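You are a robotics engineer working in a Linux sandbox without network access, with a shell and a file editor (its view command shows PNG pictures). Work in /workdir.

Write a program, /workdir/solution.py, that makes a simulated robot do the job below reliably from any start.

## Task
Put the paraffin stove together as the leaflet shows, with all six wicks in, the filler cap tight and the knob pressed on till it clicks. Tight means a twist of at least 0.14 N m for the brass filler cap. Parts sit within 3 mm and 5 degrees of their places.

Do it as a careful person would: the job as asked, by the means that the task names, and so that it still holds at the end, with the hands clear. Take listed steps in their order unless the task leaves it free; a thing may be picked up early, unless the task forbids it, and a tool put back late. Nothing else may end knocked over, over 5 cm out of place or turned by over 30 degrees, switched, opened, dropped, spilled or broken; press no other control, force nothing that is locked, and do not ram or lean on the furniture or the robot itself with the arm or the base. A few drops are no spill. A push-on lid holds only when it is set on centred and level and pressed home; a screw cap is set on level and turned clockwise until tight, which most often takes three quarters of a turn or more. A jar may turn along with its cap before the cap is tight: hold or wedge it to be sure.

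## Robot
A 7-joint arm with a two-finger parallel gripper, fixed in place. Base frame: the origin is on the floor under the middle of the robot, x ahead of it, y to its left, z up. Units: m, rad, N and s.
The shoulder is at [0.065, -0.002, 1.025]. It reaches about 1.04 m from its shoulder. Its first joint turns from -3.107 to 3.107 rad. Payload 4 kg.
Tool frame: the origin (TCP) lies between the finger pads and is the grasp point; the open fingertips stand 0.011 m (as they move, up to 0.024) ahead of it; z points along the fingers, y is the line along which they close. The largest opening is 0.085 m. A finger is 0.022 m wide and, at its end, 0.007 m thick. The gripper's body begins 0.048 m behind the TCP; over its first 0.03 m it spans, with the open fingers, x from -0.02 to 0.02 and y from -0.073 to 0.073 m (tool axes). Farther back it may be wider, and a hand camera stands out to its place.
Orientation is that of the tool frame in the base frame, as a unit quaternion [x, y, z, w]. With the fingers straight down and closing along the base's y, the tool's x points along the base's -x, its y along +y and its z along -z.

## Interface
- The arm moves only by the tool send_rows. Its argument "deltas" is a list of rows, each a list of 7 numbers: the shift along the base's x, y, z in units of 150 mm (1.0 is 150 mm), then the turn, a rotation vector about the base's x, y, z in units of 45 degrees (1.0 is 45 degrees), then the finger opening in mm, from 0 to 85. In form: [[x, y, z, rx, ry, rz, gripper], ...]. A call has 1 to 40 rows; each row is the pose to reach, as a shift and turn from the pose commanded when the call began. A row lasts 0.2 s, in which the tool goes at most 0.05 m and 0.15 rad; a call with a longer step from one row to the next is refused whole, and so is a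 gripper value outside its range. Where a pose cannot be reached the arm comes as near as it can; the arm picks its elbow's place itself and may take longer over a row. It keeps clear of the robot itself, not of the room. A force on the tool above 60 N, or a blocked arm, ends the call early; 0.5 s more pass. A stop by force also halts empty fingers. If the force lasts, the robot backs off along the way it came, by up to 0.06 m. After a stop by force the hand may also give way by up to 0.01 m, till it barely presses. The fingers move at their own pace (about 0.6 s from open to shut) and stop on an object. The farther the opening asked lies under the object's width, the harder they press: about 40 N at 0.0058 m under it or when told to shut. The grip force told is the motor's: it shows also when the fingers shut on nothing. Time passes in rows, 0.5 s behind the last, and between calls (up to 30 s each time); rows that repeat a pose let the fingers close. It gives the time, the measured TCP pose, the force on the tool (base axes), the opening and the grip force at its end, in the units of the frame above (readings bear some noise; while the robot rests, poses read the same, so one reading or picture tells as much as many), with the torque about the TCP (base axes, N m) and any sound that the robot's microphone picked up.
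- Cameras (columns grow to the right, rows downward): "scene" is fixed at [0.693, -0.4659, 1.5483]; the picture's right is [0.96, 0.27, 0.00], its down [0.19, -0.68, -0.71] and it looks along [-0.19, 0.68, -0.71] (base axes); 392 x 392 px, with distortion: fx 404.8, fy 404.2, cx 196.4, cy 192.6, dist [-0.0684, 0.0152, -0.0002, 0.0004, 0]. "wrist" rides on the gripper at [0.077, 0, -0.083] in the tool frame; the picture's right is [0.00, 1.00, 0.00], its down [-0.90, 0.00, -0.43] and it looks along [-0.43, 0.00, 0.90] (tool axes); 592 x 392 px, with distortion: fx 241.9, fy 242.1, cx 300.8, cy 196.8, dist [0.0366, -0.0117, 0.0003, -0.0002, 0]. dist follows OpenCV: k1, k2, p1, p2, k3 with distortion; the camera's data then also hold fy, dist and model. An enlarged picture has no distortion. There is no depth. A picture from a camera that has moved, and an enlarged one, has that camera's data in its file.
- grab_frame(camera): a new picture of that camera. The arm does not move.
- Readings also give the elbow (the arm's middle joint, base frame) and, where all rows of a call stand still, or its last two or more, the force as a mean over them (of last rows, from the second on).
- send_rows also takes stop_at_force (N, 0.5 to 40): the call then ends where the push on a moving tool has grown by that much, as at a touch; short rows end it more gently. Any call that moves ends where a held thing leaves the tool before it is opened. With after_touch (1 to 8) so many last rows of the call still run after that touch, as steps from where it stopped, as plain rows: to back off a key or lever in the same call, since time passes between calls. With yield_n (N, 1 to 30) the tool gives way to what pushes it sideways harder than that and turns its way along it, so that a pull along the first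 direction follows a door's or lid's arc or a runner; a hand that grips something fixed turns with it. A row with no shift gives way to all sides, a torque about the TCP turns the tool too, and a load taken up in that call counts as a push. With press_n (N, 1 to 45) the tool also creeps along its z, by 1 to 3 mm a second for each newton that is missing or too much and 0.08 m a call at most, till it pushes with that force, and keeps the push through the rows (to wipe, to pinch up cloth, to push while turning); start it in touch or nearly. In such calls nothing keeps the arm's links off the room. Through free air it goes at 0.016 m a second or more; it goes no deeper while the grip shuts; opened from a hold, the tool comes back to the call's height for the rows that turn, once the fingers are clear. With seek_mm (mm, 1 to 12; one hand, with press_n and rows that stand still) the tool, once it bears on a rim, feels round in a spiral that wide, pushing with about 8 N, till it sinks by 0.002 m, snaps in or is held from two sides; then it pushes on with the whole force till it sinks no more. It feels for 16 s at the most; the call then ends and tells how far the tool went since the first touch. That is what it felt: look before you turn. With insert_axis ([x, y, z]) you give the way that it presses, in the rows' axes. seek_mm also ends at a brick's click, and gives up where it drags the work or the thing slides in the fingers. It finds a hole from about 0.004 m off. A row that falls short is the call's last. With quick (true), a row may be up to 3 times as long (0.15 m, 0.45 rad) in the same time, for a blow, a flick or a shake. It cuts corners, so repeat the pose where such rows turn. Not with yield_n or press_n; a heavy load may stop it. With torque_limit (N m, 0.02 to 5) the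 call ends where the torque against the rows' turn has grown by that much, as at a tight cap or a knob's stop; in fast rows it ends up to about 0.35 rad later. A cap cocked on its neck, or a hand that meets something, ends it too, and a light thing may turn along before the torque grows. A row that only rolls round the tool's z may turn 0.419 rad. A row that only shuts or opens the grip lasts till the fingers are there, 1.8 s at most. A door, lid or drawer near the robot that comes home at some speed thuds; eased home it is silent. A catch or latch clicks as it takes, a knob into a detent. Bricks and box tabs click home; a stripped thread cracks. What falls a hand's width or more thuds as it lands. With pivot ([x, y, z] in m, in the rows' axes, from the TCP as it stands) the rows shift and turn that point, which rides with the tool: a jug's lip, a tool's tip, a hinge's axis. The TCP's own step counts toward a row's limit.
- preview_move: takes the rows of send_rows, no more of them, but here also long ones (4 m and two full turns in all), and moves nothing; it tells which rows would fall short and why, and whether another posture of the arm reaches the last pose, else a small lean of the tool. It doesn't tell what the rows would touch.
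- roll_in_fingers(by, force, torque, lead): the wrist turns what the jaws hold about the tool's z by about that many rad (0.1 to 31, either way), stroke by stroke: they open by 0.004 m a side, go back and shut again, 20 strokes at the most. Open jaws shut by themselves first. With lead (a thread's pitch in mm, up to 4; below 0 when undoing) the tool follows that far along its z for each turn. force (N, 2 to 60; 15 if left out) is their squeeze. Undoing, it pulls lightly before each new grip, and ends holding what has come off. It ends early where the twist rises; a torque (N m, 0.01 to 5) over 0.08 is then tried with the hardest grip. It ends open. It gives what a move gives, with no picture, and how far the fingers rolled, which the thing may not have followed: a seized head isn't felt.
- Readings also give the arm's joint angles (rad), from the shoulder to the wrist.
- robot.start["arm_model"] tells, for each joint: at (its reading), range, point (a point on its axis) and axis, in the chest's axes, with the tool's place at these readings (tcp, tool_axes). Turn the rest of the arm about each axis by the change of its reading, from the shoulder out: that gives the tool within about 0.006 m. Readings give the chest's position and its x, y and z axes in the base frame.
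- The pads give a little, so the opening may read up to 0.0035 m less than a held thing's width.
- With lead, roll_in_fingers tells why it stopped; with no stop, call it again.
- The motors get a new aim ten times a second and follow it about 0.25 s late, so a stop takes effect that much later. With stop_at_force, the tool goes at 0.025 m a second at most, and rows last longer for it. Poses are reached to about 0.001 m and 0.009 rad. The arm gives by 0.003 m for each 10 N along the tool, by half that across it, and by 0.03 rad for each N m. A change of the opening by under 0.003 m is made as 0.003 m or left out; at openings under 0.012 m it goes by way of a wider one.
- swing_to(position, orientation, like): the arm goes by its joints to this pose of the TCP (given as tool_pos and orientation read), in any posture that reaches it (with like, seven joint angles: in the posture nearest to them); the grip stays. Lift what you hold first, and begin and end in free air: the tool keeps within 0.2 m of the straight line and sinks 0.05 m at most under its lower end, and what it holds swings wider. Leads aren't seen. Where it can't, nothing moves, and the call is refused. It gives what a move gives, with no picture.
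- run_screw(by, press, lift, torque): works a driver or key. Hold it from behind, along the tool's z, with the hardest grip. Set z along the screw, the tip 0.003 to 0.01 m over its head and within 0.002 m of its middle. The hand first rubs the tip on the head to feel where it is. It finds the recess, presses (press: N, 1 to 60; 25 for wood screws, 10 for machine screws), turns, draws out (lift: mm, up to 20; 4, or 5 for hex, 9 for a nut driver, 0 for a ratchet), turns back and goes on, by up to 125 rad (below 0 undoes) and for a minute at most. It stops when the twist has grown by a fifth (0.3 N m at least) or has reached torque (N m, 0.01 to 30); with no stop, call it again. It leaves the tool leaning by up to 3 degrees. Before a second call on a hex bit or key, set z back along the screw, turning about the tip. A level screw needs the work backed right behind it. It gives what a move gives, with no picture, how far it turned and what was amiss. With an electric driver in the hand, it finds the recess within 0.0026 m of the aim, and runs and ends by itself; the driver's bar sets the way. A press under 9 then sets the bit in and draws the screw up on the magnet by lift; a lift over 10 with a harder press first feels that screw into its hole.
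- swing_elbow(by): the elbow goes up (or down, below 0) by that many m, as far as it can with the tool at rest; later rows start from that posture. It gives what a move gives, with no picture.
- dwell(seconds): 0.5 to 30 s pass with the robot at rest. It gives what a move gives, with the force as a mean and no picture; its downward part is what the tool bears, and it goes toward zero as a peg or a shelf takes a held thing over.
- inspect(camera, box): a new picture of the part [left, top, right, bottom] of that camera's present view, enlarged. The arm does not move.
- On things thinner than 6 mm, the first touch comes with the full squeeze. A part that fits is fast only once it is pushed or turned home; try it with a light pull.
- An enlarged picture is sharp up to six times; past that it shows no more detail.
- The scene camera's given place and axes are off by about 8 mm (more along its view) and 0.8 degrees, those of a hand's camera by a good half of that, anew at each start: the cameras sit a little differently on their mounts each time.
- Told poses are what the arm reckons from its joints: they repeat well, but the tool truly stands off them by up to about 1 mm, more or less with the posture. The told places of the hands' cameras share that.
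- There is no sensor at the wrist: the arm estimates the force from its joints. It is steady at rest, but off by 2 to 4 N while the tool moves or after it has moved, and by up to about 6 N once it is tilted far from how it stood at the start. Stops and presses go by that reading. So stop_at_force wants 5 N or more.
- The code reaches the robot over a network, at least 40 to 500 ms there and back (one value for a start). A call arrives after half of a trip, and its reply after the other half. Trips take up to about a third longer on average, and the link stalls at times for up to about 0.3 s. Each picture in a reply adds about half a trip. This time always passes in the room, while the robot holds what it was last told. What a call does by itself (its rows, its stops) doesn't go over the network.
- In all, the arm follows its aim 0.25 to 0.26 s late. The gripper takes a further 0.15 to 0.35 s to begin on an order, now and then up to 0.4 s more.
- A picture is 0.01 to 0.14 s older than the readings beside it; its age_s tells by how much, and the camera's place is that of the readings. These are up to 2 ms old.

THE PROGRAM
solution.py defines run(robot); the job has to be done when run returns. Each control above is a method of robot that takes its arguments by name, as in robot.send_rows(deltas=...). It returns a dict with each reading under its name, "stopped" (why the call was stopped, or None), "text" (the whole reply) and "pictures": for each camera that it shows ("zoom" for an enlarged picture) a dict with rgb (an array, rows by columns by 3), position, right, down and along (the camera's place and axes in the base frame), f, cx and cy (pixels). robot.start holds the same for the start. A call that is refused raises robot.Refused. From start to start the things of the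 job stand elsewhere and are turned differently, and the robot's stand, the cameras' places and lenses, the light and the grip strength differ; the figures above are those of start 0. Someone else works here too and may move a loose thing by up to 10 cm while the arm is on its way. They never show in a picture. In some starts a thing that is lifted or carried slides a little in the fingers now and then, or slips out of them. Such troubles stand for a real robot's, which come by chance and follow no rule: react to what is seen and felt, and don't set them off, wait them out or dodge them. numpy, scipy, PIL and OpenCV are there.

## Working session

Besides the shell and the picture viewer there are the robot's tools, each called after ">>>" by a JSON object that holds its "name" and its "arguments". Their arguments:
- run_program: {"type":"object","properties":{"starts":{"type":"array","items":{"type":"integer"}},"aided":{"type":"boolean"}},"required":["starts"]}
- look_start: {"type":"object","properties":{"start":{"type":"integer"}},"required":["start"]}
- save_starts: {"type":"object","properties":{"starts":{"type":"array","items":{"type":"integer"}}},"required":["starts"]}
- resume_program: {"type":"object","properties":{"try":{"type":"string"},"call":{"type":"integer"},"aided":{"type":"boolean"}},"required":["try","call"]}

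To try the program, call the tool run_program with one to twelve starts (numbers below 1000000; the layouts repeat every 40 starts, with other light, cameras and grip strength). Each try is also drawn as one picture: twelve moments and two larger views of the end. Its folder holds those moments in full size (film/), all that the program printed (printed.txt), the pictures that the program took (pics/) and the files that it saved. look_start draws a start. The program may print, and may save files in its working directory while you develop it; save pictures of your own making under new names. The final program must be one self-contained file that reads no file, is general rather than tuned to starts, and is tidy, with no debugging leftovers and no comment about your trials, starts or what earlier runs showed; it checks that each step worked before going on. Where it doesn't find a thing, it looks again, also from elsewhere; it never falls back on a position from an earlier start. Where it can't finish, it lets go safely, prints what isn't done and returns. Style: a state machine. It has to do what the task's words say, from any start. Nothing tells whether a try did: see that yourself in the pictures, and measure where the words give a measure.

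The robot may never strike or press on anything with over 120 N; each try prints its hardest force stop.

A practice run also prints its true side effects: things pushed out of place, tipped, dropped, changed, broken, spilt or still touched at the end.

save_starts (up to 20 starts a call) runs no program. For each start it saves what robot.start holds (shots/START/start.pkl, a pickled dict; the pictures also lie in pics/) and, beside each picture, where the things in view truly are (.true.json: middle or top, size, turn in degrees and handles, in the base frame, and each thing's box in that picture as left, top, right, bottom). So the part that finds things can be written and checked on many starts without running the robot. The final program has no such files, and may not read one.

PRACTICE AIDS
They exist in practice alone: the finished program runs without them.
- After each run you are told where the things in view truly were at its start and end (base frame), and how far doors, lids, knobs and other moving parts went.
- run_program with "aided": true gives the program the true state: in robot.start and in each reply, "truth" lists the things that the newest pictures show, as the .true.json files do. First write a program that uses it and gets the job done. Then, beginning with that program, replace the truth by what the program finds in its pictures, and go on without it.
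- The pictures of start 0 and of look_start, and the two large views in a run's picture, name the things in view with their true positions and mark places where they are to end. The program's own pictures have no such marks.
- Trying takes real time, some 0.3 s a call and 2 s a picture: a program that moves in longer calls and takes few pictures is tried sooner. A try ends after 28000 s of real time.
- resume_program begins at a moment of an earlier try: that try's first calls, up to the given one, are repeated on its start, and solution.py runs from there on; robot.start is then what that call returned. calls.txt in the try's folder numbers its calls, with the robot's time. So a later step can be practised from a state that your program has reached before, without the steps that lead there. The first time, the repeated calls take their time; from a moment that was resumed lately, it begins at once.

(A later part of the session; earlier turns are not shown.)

```bash
cd /workdir; ls; wc -l src/*.py; cat mk.sh
```

```text
an.py
dev.py
exp
mk.sh
pics
prof.py
runs
shots
show.py
slips.py
solution.py
src
src_v1
src_v2
src_v3
src_v4
st.py
start0
sub.py
t1.py
t10.py
t11.py
t12.py
t13.py
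t14.py
t15.py
t16.py
t17.py
t18.py
t19.py
t2.py
t20.py
t21.py
t22.py
t23.py
t24.py
t25.py
t26.py
t27.py
t28.py
t29.py
t3.py
t30.py
t31.py
t4.py
t5.py
t6.py
t7.py
t8.py
t9.py
tmp
tools.py
    22 src/a_head.py
   178 src/b_geom.py
   297 src/c_shapes.py
   332 src/d_view.py
   245 src/e_arm.py
   370 src/f_room.py
   274 src/g_eyes.py
   360 src/h_job.py
  2078 total
#!/bin/bash
cd /workdir; cat src/*.py "$@" > solution.py; python -c "import solution"
```

```bash
cd /workdir; cat src/a_head.py src/b_geom.py src/c_shapes.py
```

```text
"""Puts the paraffin stove together in the leaflet's order.

Every part has a model of its edges and colours. The wrist camera finds the parts with these models, measures each
one again just before it is gripped and once more in the hand, and checks it on its seat. A state machine takes one
part after the other through find, pick, carry, seat, fasten and check.

Poses are 4 x 4 matrices in the base frame. Lengths are in metres, those in the tables of shapes in millimetres.
"""
import re
from collections import namedtuple
from functools import cached_property
from itertools import product

import cv2
import numpy as np
from scipy import ndimage
from scipy.spatial.transform import Rotation

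MM = 0.001
DEG = np.pi / 180
UP = np.array([0.0, 0.0, 1.0])
SHOULDER = np.array([0.065, -0.002, 1.025])


# ---------------------------------------------------------------- geometry

def norm(v):
    return np.linalg.norm(v, axis=-1)


def unit(v):
    v = np.asarray(v, float)
    return v / np.maximum(norm(v), 1e-12)[..., None]


def wrap(angle, period=2 * np.pi):
    return (angle + period / 2) % period - period / 2


def compass(angle):
    """Level unit vectors at these angles from the x axis."""
    return np.stack([np.cos(angle), np.sin(angle), np.zeros_like(angle, float)], -1)


def bearing(v):
    return float(np.arctan2(v[1], v[0]))


def angle_between(a, b):
    return float(np.arctan2(norm(np.cross(a, b)), np.dot(a, b)))


def flat_distance(a, b):
    return float(np.hypot(a[0] - b[0], a[1] - b[1]))


def at_height(point, z):
    return np.array([point[0], point[1], z], float)


def frame(origin=(0, 0, 0), rotvec=(0, 0, 0)):
    pose = np.eye(4)
    pose[:3, :3] = cv2.Rodrigues(np.array(rotvec, float))[0]
    pose[:3, 3] = origin
    return pose


def frames(shifts, rotvecs=None):
    poses = np.tile(np.eye(4), (len(shifts), 1, 1))
    poses[:, :3, 3] = shifts
    if rotvecs is not None:
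        poses[:, :3, :3] = Rotation.from_rotvec(rotvecs).as_matrix()
    return poses


def spin(angle):
    return frame(rotvec=UP * angle)


def origin(pose):
    return pose[:3, 3].copy()


def axis(pose):
    return pose[:3, 2].copy()


def yaw(pose):
    return bearing(pose[:3, 0])


def rotvec_of(pose):
    return Rotation.from_matrix(pose[:3, :3]).as_rotvec()


def inverse(pose):
    return np.linalg.inv(pose)


def apply(pose, points):
    return np.asarray(points) @ pose[:3, :3].T + pose[:3, 3]


def moved(pose, shift):
    pose = pose.copy()
    pose[:3, 3] += shift
    return pose


def turned(pose, rotvec, pivot):
    return frame(pivot, rotvec) @ frame(-np.asarray(pivot)) @ pose


def swing(a, b):
    """The rotation vector of the shortest turn from direction a to direction b."""
    return unit(np.cross(a, b)) * angle_between(a, b)


def grid(half, step, u=(1, 0, 0), v=(0, 1, 0)):
    """Shifts that fill a square in the plane of u and v."""
    ticks = np.arange(-round(half / step), round(half / step) + 1) * step
    return (ticks[:, None, None] * np.array(u) + ticks[None, :, None] * np.array(v)).reshape(-1, 3)


def tilt_of(pose):
    return angle_between(axis(pose), UP)


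def hand_down(point, heading, pitch=0.0):
    """The tool at a point, fingers down, its camera toward heading; pitch swings the fingers to the camera's side."""
    return frame(point, UP * heading) @ frame(rotvec=(np.pi, 0, 0)) @ frame(rotvec=(0, pitch, 0))


def heading_of(tool):
    return bearing(tool[:3, 1]) + np.pi / 2


def pitch_of(tool):
    return float(np.arctan2(tool[2, 0], -tool[2, 2]))


def azimuth_of(point):
    return bearing(point - SHOULDER)


def rod_coordinates(points, rods):
    """For each point and each rod: the distance along the rod's axis from its foot, and the offset from the axis."""
    offset = np.asarray(points)[..., None, :] - rods[:, 0:3]
    along = (offset * rods[:, 3:6]).sum(-1)
    return along, offset - along[..., None] * rods[:, 3:6]


def place_rods(pose, rods):
    """Rods are hollow cylinders, one to a row: foot (3), direction (3), length, inner radius, outer radius."""
    return np.hstack([apply(pose, rods[:, 0:3]), rods[:, 3:6] @ pose[:3, :3].T, rods[:, 6:]])


def rod_distances(points, rods):
    """How far each point is from each rod; below zero inside it."""
    along, offset = rod_coordinates(points, rods)
    radius = norm(offset)
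    across = np.maximum(radius - rods[:, 8], np.where(rods[:, 7] > 0, rods[:, 7] - radius, -1))
    beyond = np.maximum(-along, along - rods[:, 6])
    return np.hypot(np.maximum(across, 0), np.maximum(beyond, 0)) + np.minimum(np.maximum(across, beyond), 0)


def columns_over(rods):
    """Upright columns that cover these rods, one to a row: x, y, radius, top."""
    columns = []
    for rod in rods:
        slant = norm(rod[3:5])
        lower, upper = sorted([rod[0:3], rod[0:3] + rod[3:6] * rod[6]], key=lambda end: end[2])
        for x, y, z in np.linspace(upper, lower, round(slant * rod[6] / max(rod[8], 8 * MM)) + 1):
            columns.append([x, y, rod[8], z + rod[8] * slant])
    return np.reshape(columns, (-1, 4))


def behind_rods(points, eye, rods):
    """Whether the line from each point to the eye runs through one of the rods."""
    along, offset = rod_coordinates(points, rods)
    eye_along, eye_offset = rod_coordinates(eye, rods)
    rise, run = eye_along - along + 1e-12, eye_offset - offset
    ends = np.stack([-along / rise, (rods[:, 6] - along) / rise])
    first, last = np.maximum(ends.min(0), 0), np.minimum(ends.max(0), 1)
    speed = (run * run).sum(-1) + 1e-12
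    nearest = -(offset * run).sum(-1) / speed
    miss = (offset * offset).sum(-1) - nearest ** 2 * speed

    def share_within(radius):
        half = np.sqrt(np.maximum(radius ** 2 - miss, 0) / speed)
        return np.maximum(np.minimum(last, nearest + half) - np.maximum(first, nearest - half), 0)

    inside = share_within(rods[:, 8] - 0.2 * MM) - share_within(rods[:, 7])
    return (inside * norm(eye - points)[:, None] > 1.5 * MM).any(1)


def behind_boxes(points, eye, boxes):
    """Whether the line from each point to the eye runs through one of the boxes, given as pairs of corners."""
    ends = (boxes - points[:, None, None]) / (eye - points + 1e-12)[:, None, None]
    return (np.maximum(ends.min(2).max(-1), 0) < np.minimum(ends.max(2).min(-1), 1)).any(1)


# ---------------------------------------------------------------- what the things look like

COLOURS = {
    "red": lambda r, g, b: (r > 2.2 * g + 8) & (r > 2.2 * b + 8),
    "brass": lambda r, g, b: (r > 1.15 * g) & (r < 2.2 * g) & (r > 2.4 * b + 8),
    "green": lambda r, g, b: (g > 1.45 * r + 3) & (g > 1.15 * b),
    "wood": lambda r, g, b: (r > 1.02 * g) & (g > 1.15 * b) & (r < 4 * b) & (r > 90),
    "white": lambda r, g, b: (b > 0.72 * r) & (r > 0.97 * b) & (r > 140),
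    "pale": lambda r, g, b: (b > 0.5 * r) & (r > 0.97 * b) & (g < 1.15 * r) & (r > 55),
    "black": lambda r, g, b: (r < 55) & (g < 45) & (b < 45) & (g < 1.3 * r + 4),
    "dull": lambda r, g, b: (r < 2 * b + 5) & (b < r + 2) & (g < 1.05 * r + 2) & (g > 0.7 * r) & (r > 20) & (r < 170),
    "grey": lambda r, g, b: (r < 1.5 * b + 10) & (b < 1.4 * r + 10) & (g < 1.25 * r + 8) & (g > 0.7 * r - 8),
}
COLOURS.update({"not " + name: lambda r, g, b, test=COLOURS[name]: ~test(r, g, b) for name in ("red", "brass", "wood")})
EDGE_BINS = 8

# An edge's cue is the mix of red, green and blue that is stronger inside the edge than outside it.
ANY, LIGHT, RED, GREEN = np.zeros(3), unit([1, 1, 1]), np.array([1, 0, 0]), np.array([0, 1, 0])
REDDER, GREENER, WARMER = unit([1, -1, 0]), unit([-1, 1, 0]), unit([1, 0, -1])


def circle(count):
    return compass((np.arange(count) + 0.5) * 2 * np.pi / count)


def marks_round(radius):
    """The directions in which a circle of this radius (mm) is sampled."""
    return circle(int(np.clip(8 * np.sqrt(radius), 12, 60)))


def layer_of(colour):
    return EDGE_BINS + list(COLOURS).index(colour)


class Shape:
    """The edges, colours and solids of a rigid thing. Its z runs up its axis from its foot."""

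    def __init__(self, dark=False):
        self.dark = dark                    # whether only its outline shows
        self.edges = np.zeros((0, 12))      # point, tangent, outward direction, cue
        self.sides = np.zeros((0, 5))       # radius, height, cue of points on the outline of a round side
        self.paints = np.zeros((0, 4))      # point, layer of its colour
        self.halos = []                     # radius, layer of a colour that shows all round the thing
        self.rods = np.zeros((0, 9))
        self._surfaces = {}

    def _add_edges(self, points, tangents, outward, cue):
        rows = np.hstack(np.broadcast_arrays(points * MM, tangents, outward, cue))
        self.edges = np.vstack([self.edges, rows])
        return self

    def rim(self, radius, z, cue=ANY, at=0):
        out = marks_round(radius)
        return self._add_edges(at + out * radius + UP * z, np.cross(UP, out), out, cue)

    def line(self, a, b, outward):
        along = np.subtract(b, a)
        return self._add_edges(np.linspace(a, b, int(norm(along) / 7) + 2), unit(along), unit(outward), ANY)

    def side(self, radius, bottom, top, cue=ANY):
        heights = np.linspace(bottom, top, int(1.5 * np.sqrt(top - bottom)) + 1)
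        self.sides = np.vstack([self.sides] + [[radius * MM, z * MM, *cue] for z in heights])
        return self

    def dab(self, colour, *points):
        self.paints = np.vstack([self.paints, np.c_[np.multiply(points, MM), np.full(len(points), layer_of(colour))]])
        return self

    def paint(self, colour, radius, *heights, at=0):
        return self.dab(colour, *[at + out * radius + UP * z for z in heights for out in marks_round(radius)[::2]])

    def halo(self, colour, radius):
        self.halos.append((radius * MM, layer_of(colour)))
        return self

    def rod(self, a, b, inner, outer):
        along = np.subtract(b, a)
        row = [*np.multiply(a, MM), *unit(along), norm(along) * MM, inner * MM, outer * MM]
        self.rods = np.vstack([self.rods, row])
        return self

    def tube(self, inner, outer, bottom, top, at=0):
        return self.rod(at + UP * bottom, at + UP * top, inner, outer)

    def include(self, other, pose):
        """Adds the rims, colours and solids of another shape at a pose."""
        turn = pose[:3, :3].T
        edges = other.edges
        self.edges = np.vstack([self.edges, np.c_[apply(pose, edges[:, 0:3]), edges[:, 3:6] @ turn,
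                                                  edges[:, 6:9] @ turn, edges[:, 9:12]]])
        self.paints = np.vstack([self.paints, np.c_[apply(pose, other.paints[:, :3]), other.paints[:, 3]]])
        self.rods = np.vstack([self.rods, place_rods(pose, other.rods)])

    def edges_from(self, eye):
        """All edges as they appear from a point in the shape's own frame."""
        rows = [self.edges]
        radius, z, cue = self.sides[:, 0:1], self.sides[:, 1:2], self.sides[:, 2:]
        aside = np.arccos(np.minimum(radius[:, 0] / max(norm(eye[:2]), 1e-6), 1))
        for sign in (-1, 1):
            out = compass(bearing(eye) + sign * aside)
            rows.append(np.hstack(np.broadcast_arrays(out * radius + UP * z, UP, out, cue))[aside > 0.5])
        return np.vstack(rows)

    def halos_from(self, eye):
        """The colour marks round the shape as it appears from a point in its own frame."""
        ring = apply(frame(rotvec=swing(UP, eye - self.middle)), circle(24))
        marks = [np.c_[self.middle + ring * radius, np.full(len(ring), layer)] for radius, layer in self.halos]
        return np.reshape(marks, (-1, 4))

    def surface(self, spacing):
        """Points on the sides and ends of the solids, at most this far apart."""
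        if spacing not in self._surfaces:
            points = []
            for rod in self.rods:
                length, inner, outer = rod[6:9]
                rings = [(outer, z) for z in np.linspace(0, length, int(length / spacing) + 2)]
                rings += product(np.arange(outer - spacing, inner, -spacing), (0, length))
                own = [circle(int(2 * np.pi * radius / spacing) + 6) * radius + UP * z for radius, z in rings]
                points.append(apply(frame(rod[0:3], swing(UP, rod[3:6])), np.vstack(own)))
            self._surfaces[spacing] = np.vstack(points)
        return self._surfaces[spacing]

    def apart(self, pose, other):
        """How far any point of the shape has to go from one pose to the other."""
        return norm(apply(pose, self.skin) - apply(other, self.skin)).max()

    @property
    def skin(self):
        return self.surface(30 * MM)

    @cached_property
    def middle(self):
        return (self.skin.min(0) + self.skin.max(0)) / 2

    @cached_property
    def extent(self):
        return norm(self.skin - self.middle).max()


DECK = 85
TUBES = [33 * compass(angle * DEG) for angle in range(0, 360, 60)]
SOCKETS = [82 * compass(angle * DEG) for angle in (90, 210, 330)]
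NECK = 84 * compass(-90 * DEG)
SPINDLE = 84 * compass(30 * DEG)
RACK_HOLES = [np.array([x, y, 5.0]) for x in range(-84, 85, 42) for y in (-22, 22)]


def tank_shape():
    shape = Shape().tube(0, 104, 0, 48).tube(0, 95, 48, 56).tube(0, 78, 56, 60)
    shape.tube(0, 24.5, 56, DECK).tube(0, 16.4, DECK, 92).tube(41.1, 61.5, 56, DECK).tube(47.7, 52.4, DECK, 92)
    shape.tube(0, 3, 56, 99, SPINDLE).tube(0, 7, 56, 87, SPINDLE).tube(0, 11, 56, 100, NECK)
    shape.rim(16.4, 92).rim(41.1, DECK, -LIGHT).rim(52.4, 92).rim(61.5, DECK, REDDER)
    shape.rim(104.1, 48, GREENER).rim(8.7, 100, -RED, NECK).rim(11, 100, RED, NECK)
    shape.paint("green", 72, 62).paint("green", 92, 57).paint("brass", 10, 100, at=NECK)
    for at in TUBES:
        shape.rim(8.56, DECK, RED, at).tube(5.3, 8.56, 56, DECK, at)
    for at in SOCKETS:
        shape.rim(7.96, DECK, -GREEN, at).rim(10.6, DECK, GREEN, at).tube(6.3, 10.6, 56, DECK, at)
    return shape


def rack_shape():
    shape = Shape()
    for sign in (-1, 1):
        shape.line((-98, 40 * sign, 22), (98, 40 * sign, 22), (0, sign, 0))
        shape.line((100.5 * sign, -38, 22), (100.5 * sign, 38, 22), (sign, 0, 0))
        for y in (7.5 * sign, 22 * sign, 29 * sign):
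            shape.rod((-100, y, 11), (100, y, 11), 0, 11)
    for x, y in product(range(-63, 64, 42), (-28, 0, 28)):
        shape.dab("wood", (x, y, 22))
    for x, y in [*product((-80, -30, 30, 80), (-53, 53)), *product((-113, 113), (-20, 20))]:
        shape.dab("not wood", (x, y, 0))
    return shape


def knob_shape():
    shape = Shape().tube(0, 13.9, 0, 16.5).tube(0, 12.4, 16.5, 18)
    shape.rim(13.9, 16.5, RED).rim(13.9, 0, REDDER).rim(4, 0, -RED).side(14.2, 2, 15, REDDER)
    return shape.paint("red", 10, 0, 18).paint("red", 4, 18).paint("red", 14, 8).halo("not red", 19.5)


def cap_shape():
    shape = Shape().tube(0, 15.8, 0, 15.8).tube(0, 14.8, 15.8, 17)
    shape.rim(16, 16, RED).rim(15.8, -0.5, WARMER).rim(12, 0, -RED).side(16, 2, 14, WARMER)
    shape.paint("brass", 12, 17).paint("brass", 5, 17).paint("brass", 16, 8).paint("brass", 14.5, 0)
    return shape.halo("not brass", 21)


def wick_shape():
    shape = Shape().tube(0, 5, 3, 52).tube(0, 4, 0, 54)
    shape.rim(4, 54.2).rim(4.95, 16.6).rim(5, 3.8).side(4.75, 19, 51).side(4.85, 5, 15)
    return shape.paint("pale", 2.5, 54).paint("pale", 5, 28, 38, 48).paint("brass", 5, 5, 9, 13)


def inner_shape():
    shape = Shape().tube(0, 23, 0, 59).tube(0, 22, 59, 60)
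    shape.rim(21.9, 60.2).rim(23, 58).rim(22.9, 0).rim(20, 0).side(23, 4, 56)
    return shape.paint("dull", 17, 60).paint("dull", 8, 60).paint("dull", 23, 20, 40)


def outer_shape():
    shape = Shape().tube(41.5, 44.4, 0, 70)
    shape.rim(41.5, 70).rim(44.4, 70).rim(41.5, 0).rim(44.4, 0).side(44.4, 4, 66)
    return shape.paint("grey", 43, 0, 70)


def chimney_shape():
    shape = Shape().tube(56.1, 59, 0, 95)
    shape.rim(56.1, 95, -GREEN).rim(59, 95).rim(56.1, 0, -GREENER).rim(59, 0, GREENER).side(59, 4, 91, GREENER)
    return shape.paint("green", 57.5, 0, 95).paint("green", 59, 45).paint("green", 56, 45)


def leg_shape():
    shape = Shape().tube(0, 6, 0, 132).tube(0, 9, 132, 135).tube(0, 4, 135, 139).tube(0, 2, 139, 147)
    shape.rim(8.9, 135).rim(4.1, 135.4).rim(1, 147).rim(6, 1.8).side(5.95, 4, 66).side(5.95, 70, 128)
    return shape.paint("grey", 6.5, 135).paint("grey", 6, 110)


def ring_shape():
    shape = Shape(dark=True).tube(61.9, 76, 0, 4).tube(88, 104.8, 0, 4).tube(101.4, 104.8, 4, 16.6)
    shape.rim(61.9, 0, LIGHT).rim(61.9, 4, LIGHT).rim(104.8, 16.6, -LIGHT).rim(104.8, 0, -LIGHT)
    for at in SOCKETS:
        shape.rim(4.3, 2, LIGHT, at)
    return shape.paint("black", 70, 0, 4).paint("black", 95, 0, 4)


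def pan_shape():
    shape = Shape().tube(52.7, 60, 0, 8.5).tube(52.7, 71, 8.5, 10.6)
    shape.rim(52.7, 10.6).rim(71, 10.6).paint("grey", 62, 10.6)
    for quarter in range(4):
        along, across = compass(quarter * 90 * DEG), compass((quarter + 1) * 90 * DEG)
        shape.rod(UP * 28.5, UP * 28.5 + along * 71, 0, 2.5).rod(UP * 20, UP * 20 + along * 71, 0, 2.5)
        for out in (across, -across):
            shape.line(along * 8 + out * 2.5 + UP * 31, along * 68 + out * 2.5 + UP * 31, out)
    return shape


# A way to hold a part. The pads close along the shape's y on the point contact (mm), where it is width (mm) thick.
# The angle between the fingers and the part's axis lies within leans (degrees).
# The hand may come slewed (a rotation vector in degrees) where the closing jaws turn the part into line.
Hold = namedtuple("Hold", "leans contact width slew cost", defaults=((0, 0, 0), 0))


def by_the_wall(leans, radius, z, width, cant=0):
    return [Hold(leans, (0, side * radius, z), width, (-side * cant, 0, 0), 0.3 * cant) for side in (1, -1)]


class Kind:
    """A kind of thing and how it is handled.

    symmetry: the turn (degrees) about its axis after which it looks the same; 0 if it is round.
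    lean: the angle (degrees) between the fingers and its axis that suits it best.
    grip_turn: its holds are as good after any turn about its axis by a multiple of this angle (degrees).
    tilts: the angles (degrees) between its axis and the vertical at which it rests on a bare table.
    """

    def __init__(self, name, shape, holds=(), symmetry=0, lean=10, grip_turn=15, tilts=(0, 90, 180)):
        self.name, self.shape, self.holds, self.tilts = name, shape, holds, tilts
        self.symmetry, self.lean, self.grip_turn = symmetry * DEG, lean * DEG, grip_turn * DEG


TANK = Kind("tank", tank_shape(), symmetry=360, tilts=[0])
RACK = Kind("rack", rack_shape(), symmetry=180, tilts=[0])
KNOB = Kind("knob", knob_shape(), [Hold((0, 120), (0, 0, 11), 27.5), Hold((125, 180), (0, 0, 7), 27.5)])
CAP = Kind("filler cap", cap_shape(), [Hold((0, 120), (0, 0, 10.5), 31.6), Hold((125, 180), (0, 0, 6.5), 31.6)])
WICK = Kind("wick", wick_shape(), lean=15,
            holds=[Hold((0, 30), (0, 0, 48), 10), Hold((35, 130), (0, 0, 42), 10), Hold((135, 180), (0, 0, 10), 10)])
INNER = Kind("inner sleeve", inner_shape(), lean=15,
             holds=[Hold((0, 30), (0, 0, 46), 45), Hold((35, 130), (0, 0, 40), 45), Hold((135, 180), (0, 0, 16), 45)])
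OUTER = Kind("outer sleeve", outer_shape(), by_the_wall((0, 20), 43, 61, 4) + by_the_wall((25, 50), 43, 59, 4),
             tilts=(0, 90))
CHIMNEY = Kind("chimney", chimney_shape(), by_the_wall((0, 50), 57.5, 84, 2.5), tilts=(0, 90))
LEG = Kind("leg", leg_shape(), lean=15, tilts=(0, 90),
           holds=[Hold((0, 25), (0, 0, 128), 17.7), Hold((40, 130), (0, 0, 105), 12)])
RING = Kind("top ring", ring_shape(), symmetry=120, lean=0, tilts=[0],
            holds=[*by_the_wall((5, 10), 103.1, 14.4, 2.5),
                   *(hold for cant in (0, 8, 16) for hold in by_the_wall((0, 0), 103.1, 12.5, 2.5, cant))])
PAN = Kind("pan support", pan_shape(), symmetry=90, lean=25, grip_turn=90, tilts=[0],
           holds=[Hold((0, 50), (-out, 0, 20), 6, (0, 0, slew), 0.1 * abs(slew) + 0.03 * (out - 24))
                  for out in (24, 36) for slew in (0, -12, 12, -22, 22)])

# seat: where the part's foot comes to rest (mm, tank's frame). entry: its foot's height where it meets its guide.
# drop: from how far over its seat it slides home by itself. sink: how far it goes down when it is made fast.
Step = namedtuple("Step", "kind seat entry drop sink", defaults=(0, 0))
STEPS = [
    Step(KNOB, SPINDLE + UP * 89.4, 99, sink=1.1),
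    Step(CAP, NECK + UP * 92, 100, sink=4),
    *[Step(WICK, TUBES[k] + UP * 55, 85, drop=21) for k in (1, 2, 0, 3, 5, 4)],
    Step(INNER, UP * DECK, 109),
    Step(OUTER, UP * DECK, 109),
    Step(CHIMNEY, UP * DECK, 106),
    *[Step(LEG, at + UP * 55, 85, drop=14) for at in SOCKETS],
    Step(RING, UP * 190, 202),
    Step(PAN, UP * 185.5, 195),
]
```

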